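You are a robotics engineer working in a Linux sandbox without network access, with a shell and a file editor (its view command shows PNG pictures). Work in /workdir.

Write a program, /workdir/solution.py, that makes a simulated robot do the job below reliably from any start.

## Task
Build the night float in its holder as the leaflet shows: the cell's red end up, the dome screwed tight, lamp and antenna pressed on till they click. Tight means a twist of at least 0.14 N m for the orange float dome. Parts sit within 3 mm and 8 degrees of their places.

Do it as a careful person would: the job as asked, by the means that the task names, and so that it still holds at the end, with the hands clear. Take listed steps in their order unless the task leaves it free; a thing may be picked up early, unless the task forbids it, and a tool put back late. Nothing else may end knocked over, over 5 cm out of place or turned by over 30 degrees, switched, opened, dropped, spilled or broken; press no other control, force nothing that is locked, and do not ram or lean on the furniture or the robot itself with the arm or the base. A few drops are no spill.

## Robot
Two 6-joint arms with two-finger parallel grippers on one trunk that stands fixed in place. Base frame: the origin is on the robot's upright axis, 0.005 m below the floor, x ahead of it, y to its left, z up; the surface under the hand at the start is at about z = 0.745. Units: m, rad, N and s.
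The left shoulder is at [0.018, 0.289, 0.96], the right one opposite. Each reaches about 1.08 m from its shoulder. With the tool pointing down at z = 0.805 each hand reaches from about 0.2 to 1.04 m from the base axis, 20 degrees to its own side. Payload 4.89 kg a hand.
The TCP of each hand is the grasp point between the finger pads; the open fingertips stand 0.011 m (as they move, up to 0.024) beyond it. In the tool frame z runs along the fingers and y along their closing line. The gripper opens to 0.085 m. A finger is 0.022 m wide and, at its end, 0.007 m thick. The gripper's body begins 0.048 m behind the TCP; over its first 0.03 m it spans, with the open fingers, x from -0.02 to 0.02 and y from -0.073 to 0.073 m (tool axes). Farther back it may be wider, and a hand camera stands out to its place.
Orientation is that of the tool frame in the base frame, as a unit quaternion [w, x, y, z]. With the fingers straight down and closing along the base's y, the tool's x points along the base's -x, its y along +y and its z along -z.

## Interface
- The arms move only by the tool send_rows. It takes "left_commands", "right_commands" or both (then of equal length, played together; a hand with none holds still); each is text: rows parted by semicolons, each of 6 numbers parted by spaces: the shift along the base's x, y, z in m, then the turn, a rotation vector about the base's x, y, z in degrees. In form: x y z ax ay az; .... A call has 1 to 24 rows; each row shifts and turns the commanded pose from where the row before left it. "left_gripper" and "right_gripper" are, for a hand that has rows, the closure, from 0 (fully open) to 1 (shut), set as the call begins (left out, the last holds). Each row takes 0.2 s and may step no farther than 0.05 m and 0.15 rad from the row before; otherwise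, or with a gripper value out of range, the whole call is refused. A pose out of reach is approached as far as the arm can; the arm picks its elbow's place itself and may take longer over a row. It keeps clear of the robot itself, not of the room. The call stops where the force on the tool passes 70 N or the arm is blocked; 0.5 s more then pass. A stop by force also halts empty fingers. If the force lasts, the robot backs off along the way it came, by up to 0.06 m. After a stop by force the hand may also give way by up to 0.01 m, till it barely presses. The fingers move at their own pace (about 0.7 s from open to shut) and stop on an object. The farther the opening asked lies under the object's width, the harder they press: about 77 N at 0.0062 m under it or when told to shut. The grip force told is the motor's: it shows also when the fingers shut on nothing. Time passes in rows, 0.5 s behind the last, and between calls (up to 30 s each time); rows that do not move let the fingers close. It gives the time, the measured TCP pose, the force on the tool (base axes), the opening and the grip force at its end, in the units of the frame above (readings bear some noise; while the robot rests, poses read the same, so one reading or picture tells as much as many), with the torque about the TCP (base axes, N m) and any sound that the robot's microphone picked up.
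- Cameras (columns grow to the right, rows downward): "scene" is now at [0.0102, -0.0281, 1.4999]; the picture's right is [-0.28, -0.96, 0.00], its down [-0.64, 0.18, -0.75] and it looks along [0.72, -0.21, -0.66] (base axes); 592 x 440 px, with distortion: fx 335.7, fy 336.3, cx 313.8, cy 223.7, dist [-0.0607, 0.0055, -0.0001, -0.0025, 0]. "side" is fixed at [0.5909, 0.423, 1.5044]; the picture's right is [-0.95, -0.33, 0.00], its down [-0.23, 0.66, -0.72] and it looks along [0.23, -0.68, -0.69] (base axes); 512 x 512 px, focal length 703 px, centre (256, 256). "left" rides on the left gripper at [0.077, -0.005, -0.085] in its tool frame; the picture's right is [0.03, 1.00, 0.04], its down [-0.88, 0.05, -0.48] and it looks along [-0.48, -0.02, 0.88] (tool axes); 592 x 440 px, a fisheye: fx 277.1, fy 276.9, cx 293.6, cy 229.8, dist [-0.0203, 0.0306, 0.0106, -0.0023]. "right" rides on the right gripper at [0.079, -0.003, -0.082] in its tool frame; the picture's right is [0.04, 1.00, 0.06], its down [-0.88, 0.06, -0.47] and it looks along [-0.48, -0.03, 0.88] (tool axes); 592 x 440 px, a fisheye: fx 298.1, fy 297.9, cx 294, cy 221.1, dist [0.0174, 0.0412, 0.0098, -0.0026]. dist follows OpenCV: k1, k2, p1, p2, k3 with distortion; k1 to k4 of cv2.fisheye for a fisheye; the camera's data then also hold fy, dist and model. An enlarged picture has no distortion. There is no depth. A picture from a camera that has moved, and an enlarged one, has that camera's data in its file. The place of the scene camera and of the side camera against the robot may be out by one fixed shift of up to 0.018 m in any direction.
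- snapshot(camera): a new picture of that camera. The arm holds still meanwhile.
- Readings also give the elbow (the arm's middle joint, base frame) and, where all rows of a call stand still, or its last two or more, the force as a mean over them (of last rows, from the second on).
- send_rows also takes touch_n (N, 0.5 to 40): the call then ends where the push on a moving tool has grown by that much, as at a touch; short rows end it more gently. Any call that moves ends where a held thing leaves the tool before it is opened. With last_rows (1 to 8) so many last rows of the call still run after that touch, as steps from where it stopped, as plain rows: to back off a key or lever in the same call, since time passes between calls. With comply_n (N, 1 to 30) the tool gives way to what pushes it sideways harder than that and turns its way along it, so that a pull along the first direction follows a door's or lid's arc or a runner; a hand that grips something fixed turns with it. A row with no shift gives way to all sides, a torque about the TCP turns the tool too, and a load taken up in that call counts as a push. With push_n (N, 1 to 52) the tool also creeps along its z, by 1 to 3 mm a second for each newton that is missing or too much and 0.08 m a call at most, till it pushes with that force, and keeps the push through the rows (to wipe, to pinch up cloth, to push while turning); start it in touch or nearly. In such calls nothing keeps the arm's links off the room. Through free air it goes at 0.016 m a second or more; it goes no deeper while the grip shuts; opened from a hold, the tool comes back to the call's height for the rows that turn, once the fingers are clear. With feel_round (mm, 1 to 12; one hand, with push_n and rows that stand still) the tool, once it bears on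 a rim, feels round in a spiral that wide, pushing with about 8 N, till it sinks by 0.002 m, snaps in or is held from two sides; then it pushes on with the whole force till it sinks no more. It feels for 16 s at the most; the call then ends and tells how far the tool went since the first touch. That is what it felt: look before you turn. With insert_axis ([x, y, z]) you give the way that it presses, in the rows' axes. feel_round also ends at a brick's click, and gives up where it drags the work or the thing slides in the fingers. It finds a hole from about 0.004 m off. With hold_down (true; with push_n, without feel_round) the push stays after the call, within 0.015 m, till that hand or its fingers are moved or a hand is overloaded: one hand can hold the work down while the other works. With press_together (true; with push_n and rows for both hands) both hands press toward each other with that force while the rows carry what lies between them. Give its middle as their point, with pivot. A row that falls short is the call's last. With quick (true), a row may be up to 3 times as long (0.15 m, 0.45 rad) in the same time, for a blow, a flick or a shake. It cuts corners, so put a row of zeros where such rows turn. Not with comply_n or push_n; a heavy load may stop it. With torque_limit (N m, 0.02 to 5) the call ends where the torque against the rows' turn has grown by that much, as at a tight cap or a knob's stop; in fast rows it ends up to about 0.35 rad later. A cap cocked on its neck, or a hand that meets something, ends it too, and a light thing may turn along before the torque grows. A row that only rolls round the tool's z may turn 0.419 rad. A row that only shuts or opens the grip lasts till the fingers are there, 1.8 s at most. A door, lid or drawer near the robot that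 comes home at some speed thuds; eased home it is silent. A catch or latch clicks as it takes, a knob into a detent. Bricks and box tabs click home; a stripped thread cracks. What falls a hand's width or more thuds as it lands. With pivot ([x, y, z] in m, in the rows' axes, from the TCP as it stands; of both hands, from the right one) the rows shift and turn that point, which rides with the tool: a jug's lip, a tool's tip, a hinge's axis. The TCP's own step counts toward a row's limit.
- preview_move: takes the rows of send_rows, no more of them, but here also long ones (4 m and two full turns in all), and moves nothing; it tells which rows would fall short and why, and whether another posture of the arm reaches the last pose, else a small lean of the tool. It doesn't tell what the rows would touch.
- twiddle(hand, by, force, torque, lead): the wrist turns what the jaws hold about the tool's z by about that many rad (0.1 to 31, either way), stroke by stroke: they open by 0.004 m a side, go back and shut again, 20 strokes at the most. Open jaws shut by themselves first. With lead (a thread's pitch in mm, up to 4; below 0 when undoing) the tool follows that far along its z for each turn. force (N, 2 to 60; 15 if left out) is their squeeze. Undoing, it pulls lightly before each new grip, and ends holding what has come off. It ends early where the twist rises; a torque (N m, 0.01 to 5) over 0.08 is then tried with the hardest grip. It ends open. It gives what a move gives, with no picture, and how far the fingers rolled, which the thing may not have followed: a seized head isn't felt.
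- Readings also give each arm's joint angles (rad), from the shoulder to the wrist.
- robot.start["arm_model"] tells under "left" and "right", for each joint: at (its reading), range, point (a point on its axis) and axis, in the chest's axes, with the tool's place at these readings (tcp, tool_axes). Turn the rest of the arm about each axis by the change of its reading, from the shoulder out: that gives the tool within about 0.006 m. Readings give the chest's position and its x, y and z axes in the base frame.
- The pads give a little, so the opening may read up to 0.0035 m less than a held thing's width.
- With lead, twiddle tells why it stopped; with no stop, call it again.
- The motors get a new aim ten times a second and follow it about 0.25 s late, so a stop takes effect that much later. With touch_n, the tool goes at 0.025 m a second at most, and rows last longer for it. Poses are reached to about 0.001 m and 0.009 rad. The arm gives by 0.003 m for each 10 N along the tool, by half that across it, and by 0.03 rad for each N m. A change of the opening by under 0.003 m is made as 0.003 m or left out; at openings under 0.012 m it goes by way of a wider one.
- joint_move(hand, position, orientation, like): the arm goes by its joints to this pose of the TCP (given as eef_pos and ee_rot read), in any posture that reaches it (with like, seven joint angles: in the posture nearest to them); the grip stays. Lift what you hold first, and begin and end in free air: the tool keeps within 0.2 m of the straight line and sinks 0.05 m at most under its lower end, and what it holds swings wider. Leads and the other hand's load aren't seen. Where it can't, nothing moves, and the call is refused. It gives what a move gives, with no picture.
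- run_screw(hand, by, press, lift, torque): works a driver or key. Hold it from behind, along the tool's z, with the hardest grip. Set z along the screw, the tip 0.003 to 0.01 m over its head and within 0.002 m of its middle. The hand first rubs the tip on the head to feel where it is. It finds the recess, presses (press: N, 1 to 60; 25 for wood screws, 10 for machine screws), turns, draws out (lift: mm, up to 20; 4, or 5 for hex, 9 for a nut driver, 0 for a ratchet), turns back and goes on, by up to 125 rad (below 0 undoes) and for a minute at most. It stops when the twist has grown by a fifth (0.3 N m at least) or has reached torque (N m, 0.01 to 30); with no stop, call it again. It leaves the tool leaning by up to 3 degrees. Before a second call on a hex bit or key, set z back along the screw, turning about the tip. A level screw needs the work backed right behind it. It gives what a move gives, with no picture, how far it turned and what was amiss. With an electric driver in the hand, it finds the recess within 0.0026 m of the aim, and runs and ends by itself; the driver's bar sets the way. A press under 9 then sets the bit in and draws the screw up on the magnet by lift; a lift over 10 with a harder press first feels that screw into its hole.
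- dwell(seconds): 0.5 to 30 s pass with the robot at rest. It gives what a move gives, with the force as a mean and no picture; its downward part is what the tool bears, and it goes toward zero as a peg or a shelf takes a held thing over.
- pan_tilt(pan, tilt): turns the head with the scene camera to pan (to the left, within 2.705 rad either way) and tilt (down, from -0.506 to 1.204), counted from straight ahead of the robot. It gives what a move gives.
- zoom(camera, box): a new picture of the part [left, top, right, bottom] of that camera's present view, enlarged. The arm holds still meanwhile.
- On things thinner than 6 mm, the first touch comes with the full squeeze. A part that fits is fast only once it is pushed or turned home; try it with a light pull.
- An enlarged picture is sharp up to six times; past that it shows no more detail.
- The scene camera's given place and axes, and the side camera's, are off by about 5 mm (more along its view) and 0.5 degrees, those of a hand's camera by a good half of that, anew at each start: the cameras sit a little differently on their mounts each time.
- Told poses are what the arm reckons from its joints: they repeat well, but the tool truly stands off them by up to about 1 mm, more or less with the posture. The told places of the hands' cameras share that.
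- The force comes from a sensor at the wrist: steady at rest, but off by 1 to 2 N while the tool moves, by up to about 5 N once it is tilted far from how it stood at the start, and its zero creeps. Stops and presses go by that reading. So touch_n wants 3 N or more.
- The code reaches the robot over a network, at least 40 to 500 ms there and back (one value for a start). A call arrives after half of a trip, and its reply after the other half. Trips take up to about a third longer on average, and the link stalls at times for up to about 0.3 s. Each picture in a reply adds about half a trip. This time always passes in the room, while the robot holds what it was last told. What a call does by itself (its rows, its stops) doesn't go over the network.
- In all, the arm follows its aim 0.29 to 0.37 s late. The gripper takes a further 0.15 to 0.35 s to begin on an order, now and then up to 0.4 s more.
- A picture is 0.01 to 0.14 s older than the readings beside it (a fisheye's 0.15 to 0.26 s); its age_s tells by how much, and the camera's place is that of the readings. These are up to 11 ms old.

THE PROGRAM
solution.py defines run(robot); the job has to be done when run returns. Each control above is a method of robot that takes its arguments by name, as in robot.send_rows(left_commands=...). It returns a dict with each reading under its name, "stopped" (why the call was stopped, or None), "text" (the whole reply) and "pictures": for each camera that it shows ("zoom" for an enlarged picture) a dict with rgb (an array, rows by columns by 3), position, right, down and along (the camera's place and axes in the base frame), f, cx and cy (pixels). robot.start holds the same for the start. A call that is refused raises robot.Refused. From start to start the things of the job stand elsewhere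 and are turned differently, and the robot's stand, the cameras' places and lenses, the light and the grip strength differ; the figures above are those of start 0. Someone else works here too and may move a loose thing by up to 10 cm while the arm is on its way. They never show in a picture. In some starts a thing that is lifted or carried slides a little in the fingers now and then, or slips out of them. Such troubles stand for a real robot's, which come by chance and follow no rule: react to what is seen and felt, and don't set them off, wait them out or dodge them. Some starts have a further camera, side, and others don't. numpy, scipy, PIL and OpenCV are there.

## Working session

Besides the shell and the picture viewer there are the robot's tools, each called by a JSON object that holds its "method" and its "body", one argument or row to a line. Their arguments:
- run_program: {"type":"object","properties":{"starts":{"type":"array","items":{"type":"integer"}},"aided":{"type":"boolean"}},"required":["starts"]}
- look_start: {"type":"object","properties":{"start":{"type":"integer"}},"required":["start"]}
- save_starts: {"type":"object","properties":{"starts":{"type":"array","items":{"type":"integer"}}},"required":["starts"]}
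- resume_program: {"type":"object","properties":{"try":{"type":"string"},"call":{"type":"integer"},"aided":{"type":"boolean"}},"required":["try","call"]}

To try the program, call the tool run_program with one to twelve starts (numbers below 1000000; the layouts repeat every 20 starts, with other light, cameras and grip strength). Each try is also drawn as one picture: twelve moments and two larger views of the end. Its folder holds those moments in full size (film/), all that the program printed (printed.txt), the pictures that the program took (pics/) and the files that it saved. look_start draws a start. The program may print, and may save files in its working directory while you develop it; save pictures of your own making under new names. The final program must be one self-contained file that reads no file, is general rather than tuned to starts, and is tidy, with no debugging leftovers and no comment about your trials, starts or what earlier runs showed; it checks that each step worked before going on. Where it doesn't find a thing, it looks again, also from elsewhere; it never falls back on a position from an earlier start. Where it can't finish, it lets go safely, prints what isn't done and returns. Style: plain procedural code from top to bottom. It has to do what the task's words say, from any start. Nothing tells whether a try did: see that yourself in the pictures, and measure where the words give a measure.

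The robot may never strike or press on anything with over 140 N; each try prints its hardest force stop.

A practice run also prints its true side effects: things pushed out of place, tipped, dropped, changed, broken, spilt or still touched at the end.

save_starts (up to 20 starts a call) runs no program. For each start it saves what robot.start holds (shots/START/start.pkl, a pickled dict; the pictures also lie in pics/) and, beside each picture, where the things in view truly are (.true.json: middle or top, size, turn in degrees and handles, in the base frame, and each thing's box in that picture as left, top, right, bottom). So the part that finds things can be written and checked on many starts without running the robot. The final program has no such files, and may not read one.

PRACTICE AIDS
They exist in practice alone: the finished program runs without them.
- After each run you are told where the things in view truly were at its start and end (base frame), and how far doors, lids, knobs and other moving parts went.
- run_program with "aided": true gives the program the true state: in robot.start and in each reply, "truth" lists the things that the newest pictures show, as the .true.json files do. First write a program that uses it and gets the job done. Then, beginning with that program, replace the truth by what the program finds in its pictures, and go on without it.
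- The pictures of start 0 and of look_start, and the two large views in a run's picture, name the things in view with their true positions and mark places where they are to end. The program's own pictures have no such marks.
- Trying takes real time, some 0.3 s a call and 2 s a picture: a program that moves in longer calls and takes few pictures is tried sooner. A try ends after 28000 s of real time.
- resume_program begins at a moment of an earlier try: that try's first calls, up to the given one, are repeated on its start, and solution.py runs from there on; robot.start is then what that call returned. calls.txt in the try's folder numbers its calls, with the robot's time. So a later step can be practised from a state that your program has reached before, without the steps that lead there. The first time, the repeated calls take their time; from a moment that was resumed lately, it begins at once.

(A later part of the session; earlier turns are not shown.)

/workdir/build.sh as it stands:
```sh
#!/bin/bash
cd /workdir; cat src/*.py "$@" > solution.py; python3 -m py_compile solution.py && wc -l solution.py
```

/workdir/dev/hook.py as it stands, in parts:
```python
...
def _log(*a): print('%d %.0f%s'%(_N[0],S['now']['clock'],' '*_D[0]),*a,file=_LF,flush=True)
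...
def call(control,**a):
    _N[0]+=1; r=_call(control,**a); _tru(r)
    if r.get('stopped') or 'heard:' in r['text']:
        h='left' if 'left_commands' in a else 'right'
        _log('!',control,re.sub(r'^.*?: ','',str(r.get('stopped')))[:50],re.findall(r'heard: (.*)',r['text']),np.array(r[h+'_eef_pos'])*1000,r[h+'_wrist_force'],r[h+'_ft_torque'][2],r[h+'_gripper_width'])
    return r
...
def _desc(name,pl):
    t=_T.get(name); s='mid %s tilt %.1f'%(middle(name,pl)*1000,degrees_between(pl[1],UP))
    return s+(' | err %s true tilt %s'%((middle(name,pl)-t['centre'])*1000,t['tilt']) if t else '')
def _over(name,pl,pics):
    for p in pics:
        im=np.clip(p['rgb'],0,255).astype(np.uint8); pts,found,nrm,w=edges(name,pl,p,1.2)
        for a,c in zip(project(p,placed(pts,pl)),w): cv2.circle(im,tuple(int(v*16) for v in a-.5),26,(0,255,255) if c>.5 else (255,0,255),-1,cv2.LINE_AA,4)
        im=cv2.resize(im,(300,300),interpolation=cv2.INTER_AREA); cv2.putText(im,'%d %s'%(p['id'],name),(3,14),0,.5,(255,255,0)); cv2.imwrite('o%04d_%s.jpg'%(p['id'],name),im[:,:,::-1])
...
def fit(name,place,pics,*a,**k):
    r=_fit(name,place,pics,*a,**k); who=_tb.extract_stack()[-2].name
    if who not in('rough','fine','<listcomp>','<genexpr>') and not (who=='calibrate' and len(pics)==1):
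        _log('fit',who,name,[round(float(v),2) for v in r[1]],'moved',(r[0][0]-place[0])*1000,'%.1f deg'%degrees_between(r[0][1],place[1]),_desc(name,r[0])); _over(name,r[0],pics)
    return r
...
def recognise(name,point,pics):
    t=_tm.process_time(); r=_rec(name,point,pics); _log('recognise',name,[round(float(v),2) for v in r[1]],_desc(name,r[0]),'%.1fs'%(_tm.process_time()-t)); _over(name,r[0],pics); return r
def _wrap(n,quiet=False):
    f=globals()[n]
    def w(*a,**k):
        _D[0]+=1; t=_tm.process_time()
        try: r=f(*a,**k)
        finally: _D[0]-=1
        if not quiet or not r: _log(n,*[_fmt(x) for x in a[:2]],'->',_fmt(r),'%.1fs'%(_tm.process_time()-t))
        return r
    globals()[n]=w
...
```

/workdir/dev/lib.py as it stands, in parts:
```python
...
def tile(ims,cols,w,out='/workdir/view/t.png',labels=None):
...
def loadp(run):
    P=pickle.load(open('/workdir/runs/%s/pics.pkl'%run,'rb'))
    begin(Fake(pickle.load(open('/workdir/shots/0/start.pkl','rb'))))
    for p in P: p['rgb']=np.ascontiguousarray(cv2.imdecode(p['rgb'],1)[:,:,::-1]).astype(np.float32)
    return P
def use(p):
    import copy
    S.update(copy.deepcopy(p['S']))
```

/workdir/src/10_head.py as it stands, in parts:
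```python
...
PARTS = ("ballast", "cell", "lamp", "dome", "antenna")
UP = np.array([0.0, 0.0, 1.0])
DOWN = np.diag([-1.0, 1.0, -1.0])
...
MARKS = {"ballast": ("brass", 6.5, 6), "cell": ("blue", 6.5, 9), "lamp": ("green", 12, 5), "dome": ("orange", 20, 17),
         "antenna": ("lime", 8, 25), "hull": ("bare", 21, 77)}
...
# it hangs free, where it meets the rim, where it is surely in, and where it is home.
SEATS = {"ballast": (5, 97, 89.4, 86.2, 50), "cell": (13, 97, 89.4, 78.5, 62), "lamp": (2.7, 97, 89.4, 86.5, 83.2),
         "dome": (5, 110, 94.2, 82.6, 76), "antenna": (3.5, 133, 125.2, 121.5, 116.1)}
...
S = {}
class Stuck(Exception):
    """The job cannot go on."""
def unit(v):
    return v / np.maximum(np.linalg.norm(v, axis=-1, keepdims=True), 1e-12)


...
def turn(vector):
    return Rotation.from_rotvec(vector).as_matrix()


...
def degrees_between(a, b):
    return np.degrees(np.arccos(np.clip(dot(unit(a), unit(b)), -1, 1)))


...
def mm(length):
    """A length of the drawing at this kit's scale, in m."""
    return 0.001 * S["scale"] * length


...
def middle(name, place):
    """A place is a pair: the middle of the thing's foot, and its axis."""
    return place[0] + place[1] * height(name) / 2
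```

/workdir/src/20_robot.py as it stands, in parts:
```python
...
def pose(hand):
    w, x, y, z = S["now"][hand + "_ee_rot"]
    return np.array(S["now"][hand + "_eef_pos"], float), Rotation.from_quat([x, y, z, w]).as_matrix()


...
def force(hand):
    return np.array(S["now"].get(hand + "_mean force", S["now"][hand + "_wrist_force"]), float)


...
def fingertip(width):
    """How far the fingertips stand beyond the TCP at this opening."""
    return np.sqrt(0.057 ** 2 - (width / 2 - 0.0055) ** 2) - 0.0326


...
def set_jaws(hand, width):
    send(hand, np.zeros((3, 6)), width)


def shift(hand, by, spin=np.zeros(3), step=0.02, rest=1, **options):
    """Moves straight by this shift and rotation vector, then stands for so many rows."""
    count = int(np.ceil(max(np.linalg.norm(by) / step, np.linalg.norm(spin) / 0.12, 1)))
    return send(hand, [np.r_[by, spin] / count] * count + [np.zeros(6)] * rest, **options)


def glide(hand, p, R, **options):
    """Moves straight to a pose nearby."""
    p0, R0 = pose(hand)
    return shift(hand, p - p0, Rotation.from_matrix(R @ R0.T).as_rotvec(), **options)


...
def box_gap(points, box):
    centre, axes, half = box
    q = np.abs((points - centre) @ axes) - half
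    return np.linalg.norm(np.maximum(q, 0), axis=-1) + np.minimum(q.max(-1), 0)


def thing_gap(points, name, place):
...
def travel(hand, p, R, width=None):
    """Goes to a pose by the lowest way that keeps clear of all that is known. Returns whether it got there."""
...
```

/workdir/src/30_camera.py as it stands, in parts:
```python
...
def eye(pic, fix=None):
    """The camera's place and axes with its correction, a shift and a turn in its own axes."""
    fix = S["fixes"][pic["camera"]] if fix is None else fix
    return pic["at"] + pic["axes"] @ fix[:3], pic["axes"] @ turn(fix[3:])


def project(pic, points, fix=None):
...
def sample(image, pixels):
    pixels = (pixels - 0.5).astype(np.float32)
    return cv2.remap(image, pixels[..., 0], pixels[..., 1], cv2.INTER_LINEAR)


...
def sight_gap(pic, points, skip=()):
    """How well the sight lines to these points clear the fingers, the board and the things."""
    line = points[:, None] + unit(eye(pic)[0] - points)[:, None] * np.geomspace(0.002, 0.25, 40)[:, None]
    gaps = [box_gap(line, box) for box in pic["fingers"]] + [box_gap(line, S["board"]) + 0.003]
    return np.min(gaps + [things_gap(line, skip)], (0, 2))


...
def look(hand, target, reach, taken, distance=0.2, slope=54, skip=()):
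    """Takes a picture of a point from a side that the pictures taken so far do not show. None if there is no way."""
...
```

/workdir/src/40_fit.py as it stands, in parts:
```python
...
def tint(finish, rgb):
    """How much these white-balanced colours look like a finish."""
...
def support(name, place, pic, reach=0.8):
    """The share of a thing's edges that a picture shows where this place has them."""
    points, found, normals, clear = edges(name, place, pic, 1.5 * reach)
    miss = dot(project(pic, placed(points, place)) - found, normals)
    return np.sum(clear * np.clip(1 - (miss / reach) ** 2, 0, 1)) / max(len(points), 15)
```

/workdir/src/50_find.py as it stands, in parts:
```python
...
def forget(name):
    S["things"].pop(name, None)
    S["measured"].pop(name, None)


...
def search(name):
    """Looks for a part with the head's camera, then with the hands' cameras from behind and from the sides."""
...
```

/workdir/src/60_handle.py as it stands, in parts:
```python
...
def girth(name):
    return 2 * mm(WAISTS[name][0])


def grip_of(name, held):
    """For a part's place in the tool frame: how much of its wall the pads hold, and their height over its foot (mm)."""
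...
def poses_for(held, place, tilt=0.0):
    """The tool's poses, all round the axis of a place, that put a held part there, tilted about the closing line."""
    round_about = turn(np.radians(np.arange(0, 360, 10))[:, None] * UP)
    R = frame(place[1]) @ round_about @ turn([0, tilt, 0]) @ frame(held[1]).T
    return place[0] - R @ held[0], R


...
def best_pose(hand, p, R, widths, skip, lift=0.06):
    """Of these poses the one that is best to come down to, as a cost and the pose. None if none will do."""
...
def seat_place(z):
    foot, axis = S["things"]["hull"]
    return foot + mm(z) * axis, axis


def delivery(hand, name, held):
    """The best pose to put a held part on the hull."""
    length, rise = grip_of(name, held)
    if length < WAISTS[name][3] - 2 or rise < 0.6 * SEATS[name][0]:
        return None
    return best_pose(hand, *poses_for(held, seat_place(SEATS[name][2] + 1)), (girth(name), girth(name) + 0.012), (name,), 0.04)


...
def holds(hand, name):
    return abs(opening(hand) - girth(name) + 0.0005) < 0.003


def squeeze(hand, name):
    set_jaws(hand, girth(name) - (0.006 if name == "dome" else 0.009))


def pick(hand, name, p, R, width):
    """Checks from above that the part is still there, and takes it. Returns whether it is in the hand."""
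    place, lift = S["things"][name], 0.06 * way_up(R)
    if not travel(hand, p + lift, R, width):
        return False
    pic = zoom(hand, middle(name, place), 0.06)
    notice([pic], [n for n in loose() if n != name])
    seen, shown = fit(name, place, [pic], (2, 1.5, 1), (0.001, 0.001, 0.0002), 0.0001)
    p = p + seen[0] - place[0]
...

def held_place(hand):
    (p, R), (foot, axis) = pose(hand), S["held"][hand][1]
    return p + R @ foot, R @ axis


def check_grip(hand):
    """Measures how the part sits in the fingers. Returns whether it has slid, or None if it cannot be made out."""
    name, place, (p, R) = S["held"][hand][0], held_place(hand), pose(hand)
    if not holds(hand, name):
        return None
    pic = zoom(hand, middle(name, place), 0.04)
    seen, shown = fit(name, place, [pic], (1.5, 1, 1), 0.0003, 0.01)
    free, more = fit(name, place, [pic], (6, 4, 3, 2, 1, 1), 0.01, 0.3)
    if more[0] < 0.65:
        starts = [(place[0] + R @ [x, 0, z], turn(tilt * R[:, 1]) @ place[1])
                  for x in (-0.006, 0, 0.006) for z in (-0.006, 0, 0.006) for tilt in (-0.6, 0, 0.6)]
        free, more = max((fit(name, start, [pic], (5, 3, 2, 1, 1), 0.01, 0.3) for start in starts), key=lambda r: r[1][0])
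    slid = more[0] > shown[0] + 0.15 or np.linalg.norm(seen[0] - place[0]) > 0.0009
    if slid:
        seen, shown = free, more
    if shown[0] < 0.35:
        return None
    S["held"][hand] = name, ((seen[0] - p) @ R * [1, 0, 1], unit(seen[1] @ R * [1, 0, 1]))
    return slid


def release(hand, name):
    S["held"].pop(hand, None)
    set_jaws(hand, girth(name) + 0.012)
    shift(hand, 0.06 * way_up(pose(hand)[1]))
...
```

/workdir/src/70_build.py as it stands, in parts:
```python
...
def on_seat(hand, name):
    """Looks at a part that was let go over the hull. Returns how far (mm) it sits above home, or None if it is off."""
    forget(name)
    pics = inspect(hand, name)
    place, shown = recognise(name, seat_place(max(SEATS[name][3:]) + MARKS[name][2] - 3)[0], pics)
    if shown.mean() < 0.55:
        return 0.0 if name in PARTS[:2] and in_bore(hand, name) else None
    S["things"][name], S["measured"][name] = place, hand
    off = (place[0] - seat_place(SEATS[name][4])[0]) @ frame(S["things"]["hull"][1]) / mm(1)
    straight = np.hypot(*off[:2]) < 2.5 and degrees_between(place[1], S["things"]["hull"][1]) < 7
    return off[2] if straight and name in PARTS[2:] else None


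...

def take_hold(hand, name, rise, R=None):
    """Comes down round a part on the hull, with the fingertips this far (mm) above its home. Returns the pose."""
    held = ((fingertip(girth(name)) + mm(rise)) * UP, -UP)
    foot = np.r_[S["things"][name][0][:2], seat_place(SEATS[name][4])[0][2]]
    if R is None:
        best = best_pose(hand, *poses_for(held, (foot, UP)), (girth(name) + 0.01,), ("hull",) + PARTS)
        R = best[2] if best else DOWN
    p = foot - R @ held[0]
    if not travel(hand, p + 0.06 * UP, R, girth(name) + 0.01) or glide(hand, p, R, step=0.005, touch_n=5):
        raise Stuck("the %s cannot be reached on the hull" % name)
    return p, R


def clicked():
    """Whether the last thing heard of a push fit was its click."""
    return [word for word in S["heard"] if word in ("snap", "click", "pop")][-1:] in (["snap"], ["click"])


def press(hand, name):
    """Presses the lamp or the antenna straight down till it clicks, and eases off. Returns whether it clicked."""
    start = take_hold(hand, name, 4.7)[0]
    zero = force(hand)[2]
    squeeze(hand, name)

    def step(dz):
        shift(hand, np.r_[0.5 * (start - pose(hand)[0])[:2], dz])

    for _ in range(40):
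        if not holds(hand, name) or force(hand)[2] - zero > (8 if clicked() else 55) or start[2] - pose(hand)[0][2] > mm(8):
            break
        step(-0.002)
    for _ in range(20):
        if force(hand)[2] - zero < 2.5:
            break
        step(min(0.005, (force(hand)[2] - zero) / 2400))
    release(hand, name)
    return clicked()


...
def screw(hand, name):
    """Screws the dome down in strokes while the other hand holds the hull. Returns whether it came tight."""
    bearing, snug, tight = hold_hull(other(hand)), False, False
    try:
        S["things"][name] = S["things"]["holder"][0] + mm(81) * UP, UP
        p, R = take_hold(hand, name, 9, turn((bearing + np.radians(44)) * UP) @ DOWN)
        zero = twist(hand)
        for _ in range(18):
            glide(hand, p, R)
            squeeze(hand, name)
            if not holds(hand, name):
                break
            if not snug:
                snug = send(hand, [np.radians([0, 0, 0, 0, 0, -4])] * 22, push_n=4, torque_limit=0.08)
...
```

View /workdir/view/t.png

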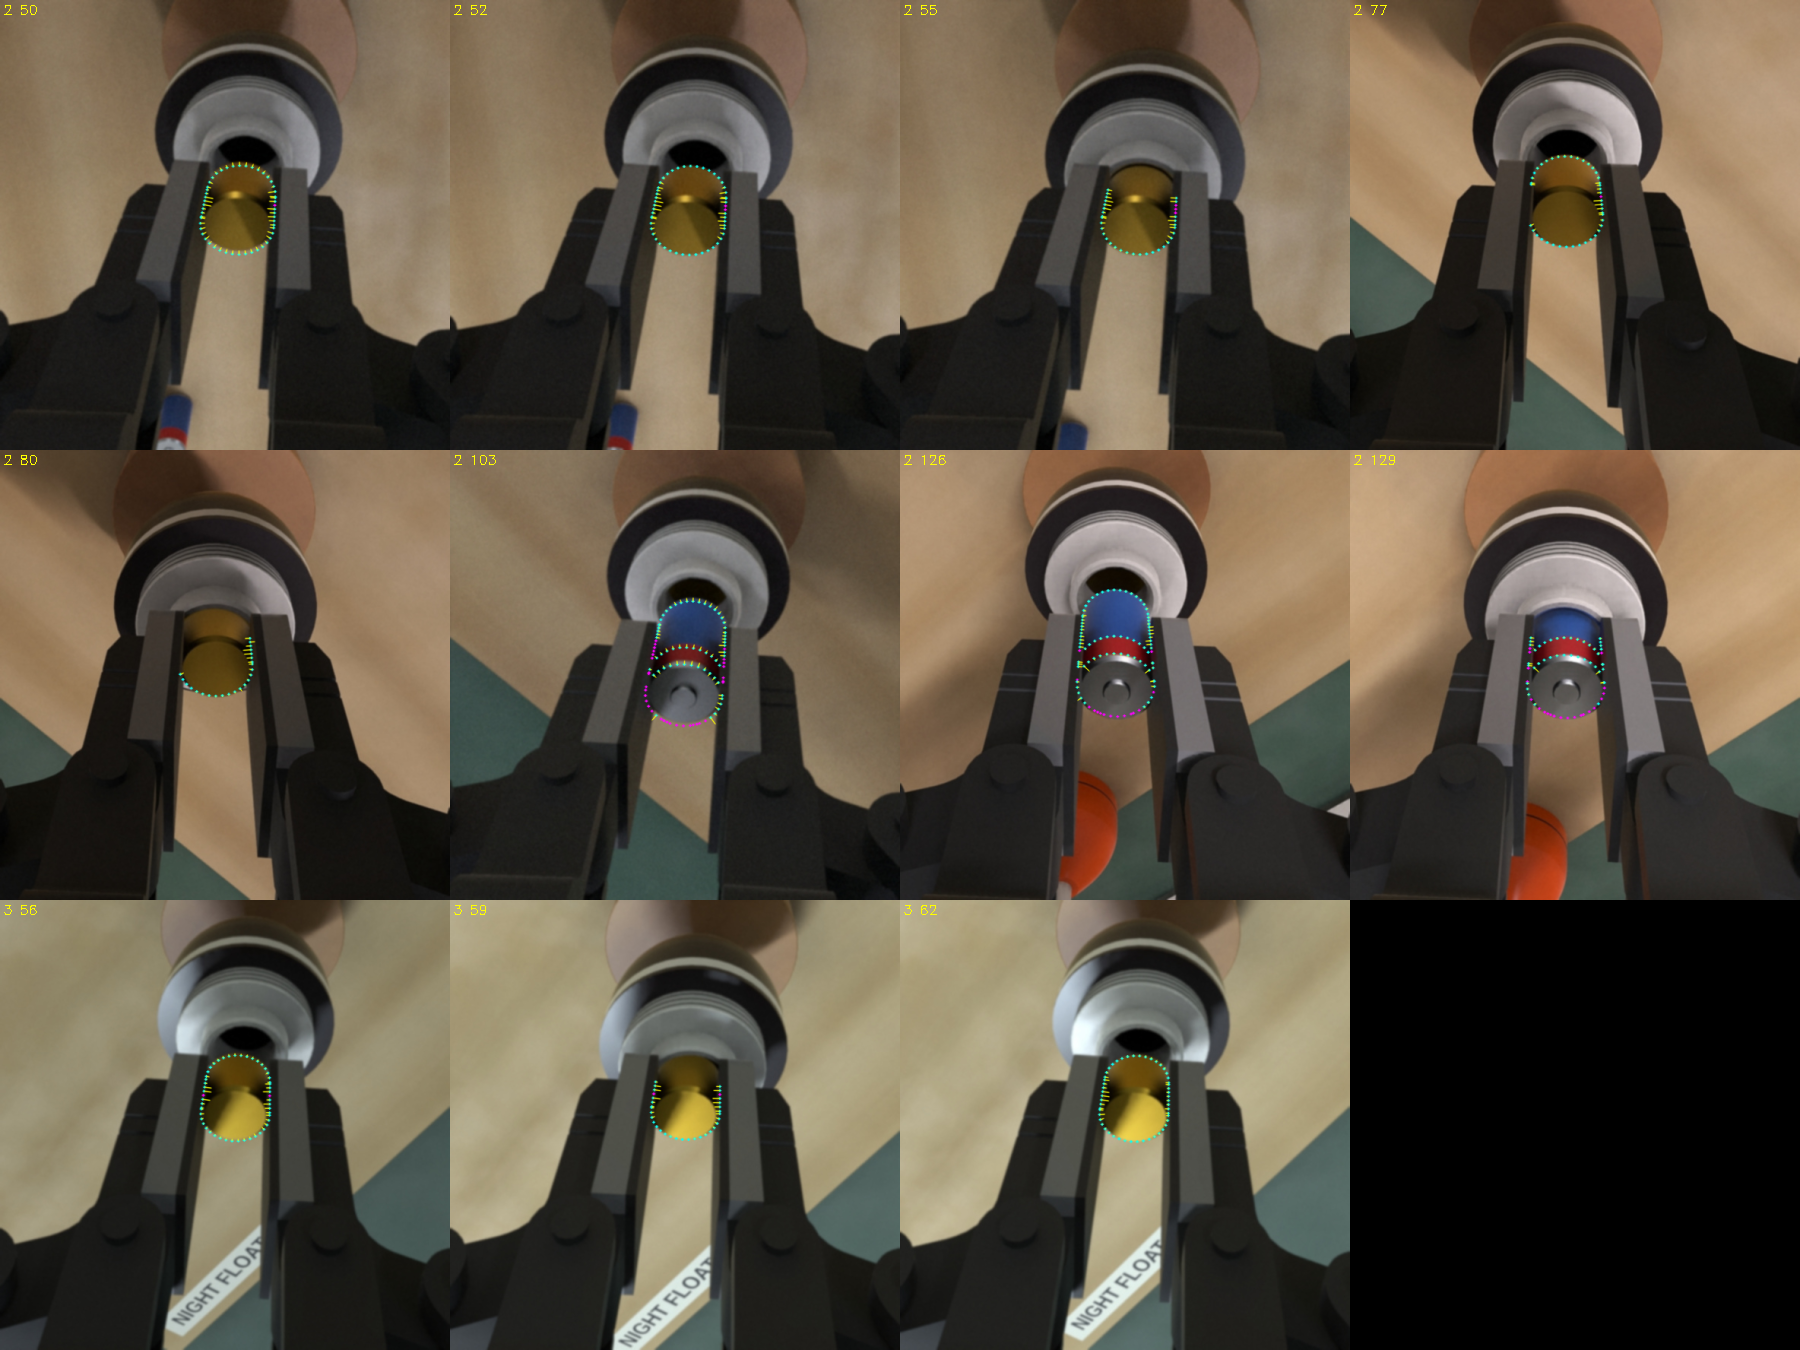

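```bash
cd /workdir && cat > dev/c3.py <<'EOF'
exec(open('/workdir/dev/lib.py').read())
P=loadp('015_start2')
for p in P:
    if p['id'] in (55,103):
        use(p); hand=p['camera']; name=S['held'][hand][0]
        print(S['held'], grip_of(name,S['held'][hand][1]))
        zoom=lambda *a: p
        print(check_grip(hand), S['held'], grip_of(name,S['held'][hand][1]), delivery(hand,name,S['held'][hand][1]))
EOF
python3 dev/c3.py; sed -n 96,104p runs/015_start2/calls.txt | cut -c1-250
```

```text
{'left': ('ballast', (array([-0.    , -0.    ,  0.0305]), array([ 0.0063,  0.    , -1.    ])))} (np.float64(4.75), np.float64(5.90594529163683))
True {'left': ('ballast', (array([-0.0011,  0.    ,  0.0316]), array([ 0.0056, -0.    , -1.    ])))} (np.float64(3.75), np.float64(7.0003376586440575)) (np.float64(0.13479889325882558), array([0.7505, 0.0135, 0.8701]), array([[-0.    , -1.    ,  0.0003],
       [-1.    ,  0.    , -0.0084],
       [ 0.0084, -0.0003, -1.    ]]))
{'left': ('cell', (array([ 0.0002, -0.    ,  0.0385]), array([-0.0022, -0.    , -1.    ])))} (np.float64(9.0), np.float64(13.883280118311177))
True {'left': ('cell', (array([-0.0035, -0.    ,  0.047 ]), array([-0.0539,  0.    , -0.9985])))} (np.float64(0.5), np.float64(21.43828881810297)) None
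96 194.5 s send_rows
97 194.7 s zoom
98 198.3 s send_rows
99 200.4 s send_rows
100 202.3 s send_rows
101 204.6 s send_rows
102 206.0 s send_rows
103 206.2 s zoom
104 209.8 s send_rows
```

```bash
cd /workdir && cat > dev/c4.py <<'EOF'
exec(open('/workdir/dev/lib.py').read())
ims=[];lab=[]
for r in (2,3):
    P=loadp('015_start%d'%r)
    for p in P:
        if p['why']!='in_bore': continue
        use(p)
        c=project(p,seat_place(84)[0]).astype(int); h=170
        im=p['rgb'][max(c[1]-h,0):c[1]+h,max(c[0]-h,0):c[0]+h]
        ims.append(255*(im/255)**0.6); lab.append('%d %d'%(r,p['id']))
        v=unit(eye(p)[0]-seat_place(84)[0]); print(r,p['id'],degrees_between(v,UP),np.linalg.norm(eye(p)[0]-seat_place(84)[0]))
        far=-unit(v*[1,1,0])
        for z in (62,):
            pts=np.array([seat_place(z)[0]+mm(k)*far for k in (0,2,4,5)])
            print(sample(p['rgb'],project(p,pts)[None])[0].round(0).tolist())
tile(ims,4,400,labels=lab)
EOF
rm -f view/t.png; python3 dev/c4.py
```

```text
2 88 10.659246584806242 0.1560317822003976
[[48.0, 33.0, 4.0], [52.0, 35.0, 7.0], [49.0, 34.0, 5.0], [46.0, 32.0, 5.0]]
2 90 10.927444566562677 0.15527697985937658
[[50.0, 35.0, 4.0], [49.0, 35.0, 6.0], [43.0, 29.0, 2.0], [38.0, 26.0, 0.0]]
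2 137 10.684764240570702 0.15566992416905379
[[96.0, 94.0, 99.0], [95.0, 93.0, 96.0], [97.0, 92.0, 98.0], [93.0, 91.0, 94.0]]
2 139 10.384262666040382 0.1559301429367459
[[88.0, 86.0, 89.0], [107.0, 105.0, 107.0], [82.0, 80.0, 83.0], [82.0, 80.0, 83.0]]
3 81 11.747509625761431 0.1561529753022332
[[42.0, 33.0, 2.0], [39.0, 29.0, 2.0], [31.0, 23.0, 2.0], [25.0, 18.0, 0.0]]
3 83 11.196614869685106 0.1559395954227939
[[61.0, 49.0, 7.0], [72.0, 58.0, 13.0], [69.0, 56.0, 12.0], [63.0, 51.0, 11.0]]
3 116 10.031475101343565 0.15843972178896548
[[32.0, 24.0, 2.0], [32.0, 26.0, 4.0], [30.0, 23.0, 4.0], [25.0, 18.0, 2.0]]
3 118 10.01126089974568 0.1583299463165417
[[42.0, 33.0, 2.0], [49.0, 38.0, 6.0], [52.0, 41.0, 6.0], [51.0, 41.0, 6.0]]
```

View /workdir/view/t.png

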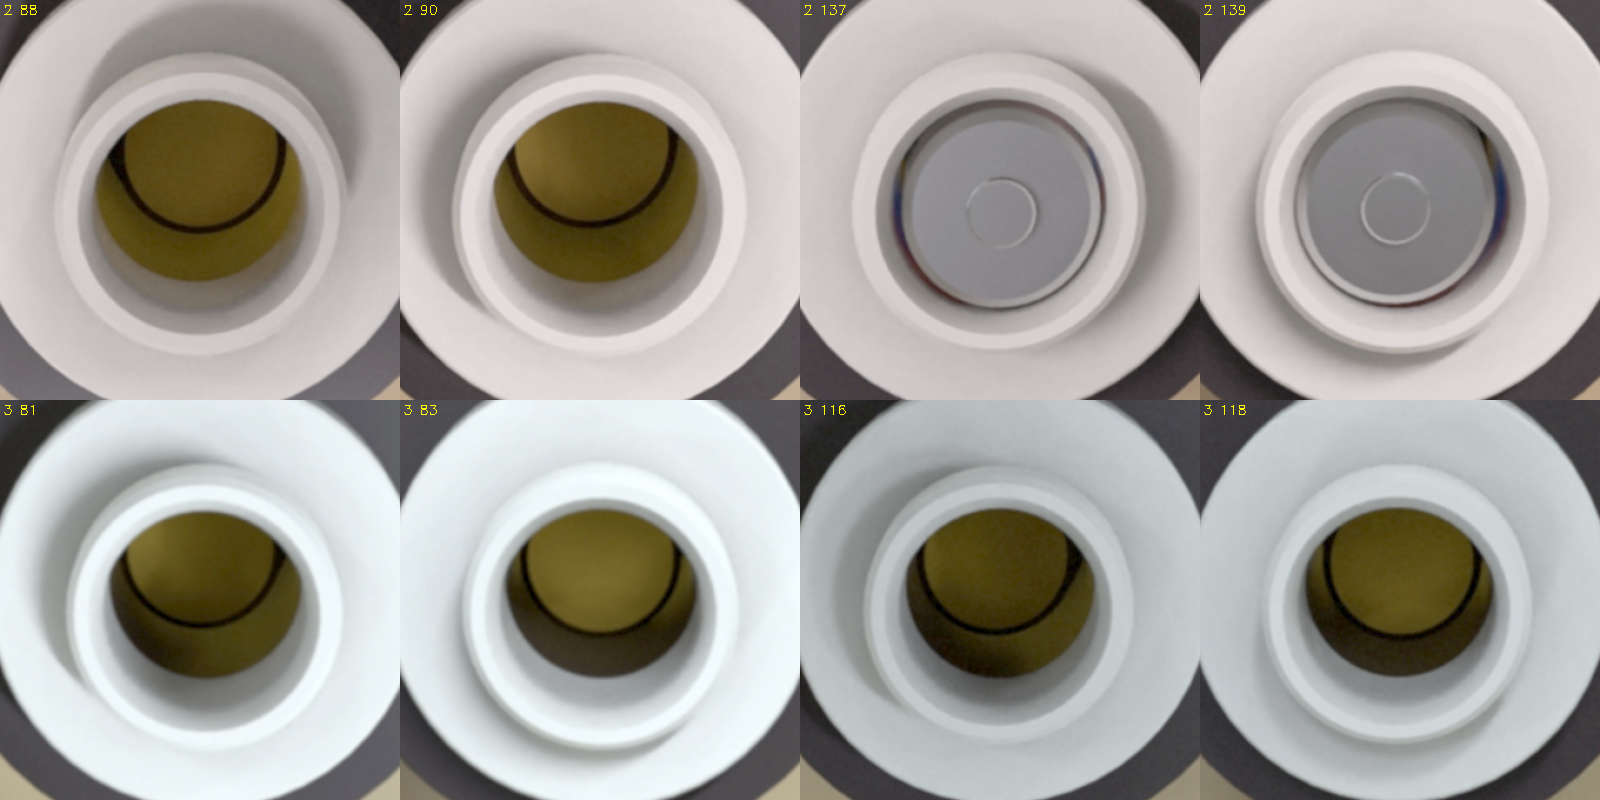

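```bash
cd /workdir && python3 - <<'EOF'
import re
def sub(f,a,b):
    s=open(f).read(); assert s.count(a)==1,(f,a,s.count(a)); open(f,'w').write(s.replace(a,b))
def fn(f,name,new):
    s=open(f).read(); m=re.search(r'^def %s\(.*?(?=^def |^# ---|\Z)'%name,s,re.S|re.M); assert m,name
    open(f,'w').write(s[:m.start()]+(new.strip('\n')+'\n\n\n' if new else '')+s[m.end():])
open('dev/ed.py','w').write('''import re,glob
def _f(pat):
    fs=[f for f in sorted(glob.glob('/workdir/src/*.py')) if pat in open(f).read()]; assert len(fs)==1,(pat,fs); return fs[0]
def sub(a,b):
    f=_f(a); s=open(f).read(); assert s.count(a)==1,(f,a,s.count(a)); open(f,'w').write(s.replace(a,b))
def fn(name,new):
    f=_f('def %s('%name); s=open(f).read(); m=re.search(r'^def %s\\(.*?(?=^def |^# ---|\\Z)'%name,s,re.S|re.M); assert m,name
    open(f,'w').write(s[:m.start()]+(new.strip('\\n')+'\\n\\n\\n' if new else '')+s[m.end():])
''')
EOF
cp -r src /workdir/dev/src_v1
python3 - <<'EOF'
exec(open('/workdir/dev/ed.py').read())
sub('gaps = [box_gap(line, box) for box in pic["fingers"]]','gaps = [box_gap(line, box) - 0.0012 for box in pic["fingers"]]')
fn('check_grip','''
def check_grip(hand):
    """Measures how the part sits in the fingers. Returns whether it has slid, or None if it cannot be made out."""
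    name, (foot, axis), (p, R) = S["held"][hand][0], held_place(hand), pose(hand)
    if not holds(hand, name):
        return None
    pic, pinch, found = zoom(hand, middle(name, (foot, axis)), 0.04), p + 0.018 * R[:, 2], []
    for sink in (0, 0.005, -0.005, 0.01):
        for tilt in (0, -0.35, 0.35, -0.8, 0.8):
            if not found or found[0][1] < 0.55:
                swing = turn(tilt * R[:, 1])
                start = pinch + swing @ (foot - pinch) - sink * UP, swing @ axis
                place, shown = fit(name, start, [pic], (4, 3, 2, 1, 1), (0.0006, 0.0006, 0.005), 0.12)
                found.append((shown[0] - 10 * abs(sink) - 0.15 * abs(tilt), shown[0], place))
    _, shown, place = max(found, key=lambda result: result[0])
    if shown < 0.35:
        return None
    before, after = S["held"][hand][1], in_hand(hand, place)
    off = np.abs(middle(name, after) - middle(name, before))
    slid = off[0] > 0.0012 or off[2] > 0.002 or degrees_between(after[1], before[1]) > 4
    if slid:
        S["held"][hand] = name, after
    return slid
''')
sub('''def held_place(hand):''','''def in_hand(hand, place):
    """A place in the tool frame, squared to the pads."""
    p, R = pose(hand)
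    return (place[0] - p) @ R * [1, 0, 1], unit(place[1] @ R * [1, 0, 1])


def held_place(hand):''')
sub('''    squeeze(hand, name)
    p, R = pose(hand)
    if not holds(hand, name):
        set_jaws(hand, width)
        shift(hand, lift)
        S["measured"].pop(name, None)
        return False
    forget(name)
    S["held"][hand] = name, ((seen[0] - p) @ R * [1, 0, 1], unit(seen[1] @ R * [1, 0, 1]))
    shift(hand, lift, step=0.015)
    return True
''','''    squeeze(hand, name)
    held = in_hand(hand, seen)
    if not holds(hand, name):
        set_jaws(hand, width)
    shift(hand, lift, step=0.015)
    if not holds(hand, name):
        S["measured"].pop(name, None)
        return False
    forget(name)
    S["held"][hand] = name, held
    return True
''')
fn('in_bore','''
def in_bore(hand, name, slanted):
    """Whether the ballast or the cell is down in the bore: none of it shows at the mouth, and the cell hides the brass."""
    def share(finish, pic, first, last):
        points = np.array([seat_place(z)[0] for z in np.linspace(first, last, 12)])
        return tint(finish, sample(pic["rgb"], project(pic, points)[None]) * S["gains"][hand]).mean()

    mouth = {"brass": 91, "red": 82, "blue": 82}
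    if any(share(finish, pic, z, z + 8) > 0.3 for finish, z in mouth.items() for pic in slanted):
        return False
    steep = look(hand, seat_place(80)[0], 0.025, [], 0.16, 83, ("hull",) + PARTS)
    if not steep:
        raise Stuck("there is no way to look into the hull")
    return (share("brass", steep, 62, 72) > 0.3) == (name == "ballast")
''')
sub('''    place, shown = recognise(name, seat_place(max(SEATS[name][3:]) + MARKS[name][2] - 3)[0], pics)
    if shown.mean() < 0.55:
        return 0.0 if name in PARTS[:2] and in_bore(hand, name) else None
''','''    if name in PARTS[:2] and in_bore(hand, name, pics):
        return 0.0
    place, shown = recognise(name, seat_place(SEATS[name][3] + MARKS[name][2] - 3)[0], pics)
    if shown.mean() < 0.55 or thing_gap(middle(name, place), "hull", S["things"]["hull"]) < -0.004:
        return None
''')
fn('take_hold','''
def come_over(hand, name, rise, width, R=None):
    """Comes down over a part on the hull till the fingertips are this far (mm) above its home. Returns the pose."""
    held = ((fingertip(width) + mm(rise)) * UP, -UP)
    foot, axis = S["things"][name]
    foot = np.r_[(foot + mm(rise) * axis)[:2], seat_place(SEATS[name][4])[0][2]]
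    if R is None:
        best = best_pose(hand, *poses_for(held, (foot, UP)), (width,), ("hull",) + PARTS)
        R = best[2] if best else DOWN
    p = foot - R @ held[0]
    if not travel(hand, p + 0.06 * UP, R, width) or glide(hand, p, R, step=0.005, touch_n=5):
        raise Stuck("the %s cannot be reached on the hull" % name)
    glide(hand, p, R)
    return p, R
''')
fn('press','''
def press(hand, name):
    """Presses on the lamp's top, both sides of its bulb, or on the antenna's tip. Returns whether it clicked."""
    top, width = (11, 0.0105) if name == "lamp" else (55.2, 0.0)
    p, R = come_over(hand, name, top + 8, width)
    zero = force(hand)[2]
    shift(hand, -mm(10) * UP, step=0.002, touch_n=3)
    for _ in range(30):
        push, sunk = force(hand)[2] - zero, p[2] - pose(hand)[0][2]
        if push > (8 if clicked() else 58) or sunk > mm(13):
            break
        shift(hand, np.r_[0.5 * (p - pose(hand)[0])[:2], -0.002])
    for _ in range(15):
        if force(hand)[2] - zero > 2.5:
            shift(hand, np.r_[0.5 * (p - pose(hand)[0])[:2], 0.005])
    shift(hand, 0.04 * UP, step=0.01)
    return clicked()
''')
sub('''take_hold(hand, name, 9, turn(''','''come_over(hand, name, 9, girth(name) + 0.01, turn(''')
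sub('''"ballast": (5, 97, 89.4, 86.2, 50), "cell": (13, 97, 89.4, 78.5, 62)''','''"ballast": (4, 97, 89.4, 86.2, 50), "cell": (11, 97, 89.4, 80.5, 62)''')
EOF
python3 - <<'EOF'
s=open('/workdir/dev/hook.py').read()
s=s.replace("""if r.get('stopped') or 'heard:' in r['text']:""","""if r.get('stopped') or 'heard:' in r['text'] or (_V and control=='send_rows' and _V[0] in [f.name for f in _tb.extract_stack()]):""")
s=s.replace("_T={};","_V=[]; _T={};")
s=s.replace("""if who not in('rough','fine','<listcomp>','<genexpr>')""","""if who not in('rough','fine','<listcomp>','<genexpr>','check_grip')""")
s=s.replace("""def _wrap(n,quiet=False):""","""_cg=check_grip
def check_grip(hand):
    n=len(_P); r=_cg(hand); name=S['held'][hand][0]
    if len(_P)>n:
        p=dict(_P[-1]); p['rgb']=np.ascontiguousarray(cv2.imdecode(p['rgb'],1)[:,:,::-1]).astype(np.float32)
        _log('grip',name,'sup %.2f'%support(name,held_place(hand),p),_desc(name,held_place(hand))); _over(name,held_place(hand),[p])
    return r
def _wrap(n,quiet=False):""")
open('/workdir/dev/hook.py','w').write(s)
EOF
cat > dev/c5.py <<'EOF'
exec(open('/workdir/dev/lib.py').read())
_fit=fit; L=[]
def fit(*a,**k):
    r=_fit(*a,**k); L.append(r); return r
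for run in sys.argv[1:]:
    P=loadp(run)
    for p in P:
        if p['why']!='check_grip': continue
        use(p); hand=p['camera']; name=S['held'][hand][0]; L.clear()
        pl=held_place(hand); zoom=lambda *a: p
        t=time.time(); r=check_grip(hand); T=np.array(p['T'][name]['centre']); R=pose(hand)[1]
        a=in_hand(hand,L[0][0]); b=in_hand(hand,pl)
        print(run,p['id'],name,r,len(L),'%.2f %.2f'%(L[0][1][0],max(l[1][0] for l in L)),'true-prior',((T-middle(name,pl))@R*1000).round(1),'fit-prior',((middle(name,a)-middle(name,b))*1000).round(1),'%.1f deg'%degrees_between(a[1],b[1]),'true tilt',p['T'][name]['tilt'],'%.1fs'%(time.time()-t))
EOF
python3 dev/c5.py 015_start2 015_start3
```

```text
015_start2 50 ballast False 1 0.98 0.98 true-prior [ 0.7  0.4 -0. ] fit-prior [0. 0. 1.] 0.3 deg true tilt 0 0.0s
015_start2 52 ballast False 1 0.98 0.98 true-prior [ 0.3  0.5 -0.8] fit-prior [ 0.   0.  -0.1] 0.2 deg true tilt 1 0.0s
015_start2 55 ballast False 1 0.79 0.79 true-prior [ 0.3  0.5 -1.1] fit-prior [ 0.   0.  -0.2] 0.1 deg true tilt 1 0.0s
015_start2 77 ballast False 1 0.97 0.97 true-prior [ 0.4 -0.1 -0.5] fit-prior [0. 0. 0.] 0.6 deg true tilt 0 0.0s
015_start2 80 ballast False 1 0.65 0.65 true-prior [ 0.4  0.2 -0.7] fit-prior [ 0.   0.  -0.2] 0.0 deg true tilt 1 0.0s
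015_start2 103 cell False 1 0.66 0.66 true-prior [-1.5 -0.5  0.1] fit-prior [0.  0.  1.2] 0.6 deg true tilt 0 0.0s
015_start2 126 cell False 1 0.72 0.72 true-prior [ 0.1  0.4 -0.2] fit-prior [ 0.  0. -0.] 0.8 deg true tilt 0 0.0s
015_start2 129 cell False 1 0.62 0.62 true-prior [ 0.7  0.2 -0.3] fit-prior [0.  0.  0.4] 0.6 deg true tilt 0 0.0s
015_start2 155 lamp False 1 0.88 0.88 true-prior [ 0.9 -0.2  0.5] fit-prior [0.1 0.  0.2] 0.3 deg true tilt 0 0.0s
015_start2 158 lamp False 1 0.78 0.78 true-prior [ 0.1 -0.4 -0.1] fit-prior [0.1 0.  0.2] 0.4 deg true tilt 0 0.0s
015_start2 191 dome False 1 0.74 0.74 true-prior [-0.3 -0.7  0.1] fit-prior [ 0.1 -0.  -1.2] 0.0 deg true tilt 1 0.1s
015_start2 194 dome False 1 0.71 0.71 true-prior [-0.4 -0.6 -0.4] fit-prior [ 0.2  0.  -0.8] 0.5 deg true tilt 0 0.1s
015_start2 290 antenna False 1 0.86 0.86 true-prior [-0.2  0.4 -0. ] fit-prior [ 0.1 -0.  -0.3] 0.4 deg true tilt 0 0.0s
015_start2 293 antenna False 1 0.84 0.84 true-prior [ 0.1  0.  -0.9] fit-prior [ 0.1  0.  -0.4] 0.5 deg true tilt 0 0.0s
015_start3 56 ballast False 1 0.99 0.99 true-prior [-1.1 -0.1 -0.1] fit-prior [ 0.  -0.   0.5] 0.1 deg true tilt 0 0.0s
015_start3 59 ballast False 1 0.72 0.72 true-prior [-1.2 -0.2  0.2] fit-prior [0. 0. 0.] 0.0 deg true tilt 0 0.0s
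015_start3 62 ballast False 1 0.99 0.99 true-prior [-0.   0.3 -0.4] fit-prior [0.  0.  0.2] 0.0 deg true tilt 0 0.0s
015_start3 65 ballast False 1 0.72 0.72 true-prior [-0.2  0.4 -0.5] fit-prior [-0.   0.  -0.2] 0.0 deg true tilt 0 0.0s
015_start3 68 ballast False 1 0.93 0.93 true-prior [ 1.  -0.1 -1.3] fit-prior [0.1 0.  1.1] 0.0 deg true tilt 0 0.0s
015_start3 70 ballast False 1 0.99 0.99 true-prior [-0.6 -0.1 -1. ] fit-prior [-0.  0. -1.] 0.1 deg true tilt 0 0.0s
015_start3 73 ballast False 1 0.98 0.98 true-prior [-0.4  0.1 -0.6] fit-prior [ 0.   0.  -0.4] 0.0 deg true tilt 0 0.0s
015_start3 139 lamp False 1 0.92 0.92 true-prior [-0.2  0.2 -0.6] fit-prior [-0.   0.   0.1] 0.4 deg true tilt 0 0.0s
015_start3 142 lamp False 1 0.90 0.90 true-prior [ 0.2  0.3 -0.3] fit-prior [-0.1  0.   0.5] 0.7 deg true tilt 0 0.0s
```

```bash
cd /workdir && echo "_V.append('press')" > dev/v_press.py && ./build.sh dev/hook.py dev/v_press.py
```

```text
1413 solution.py
```

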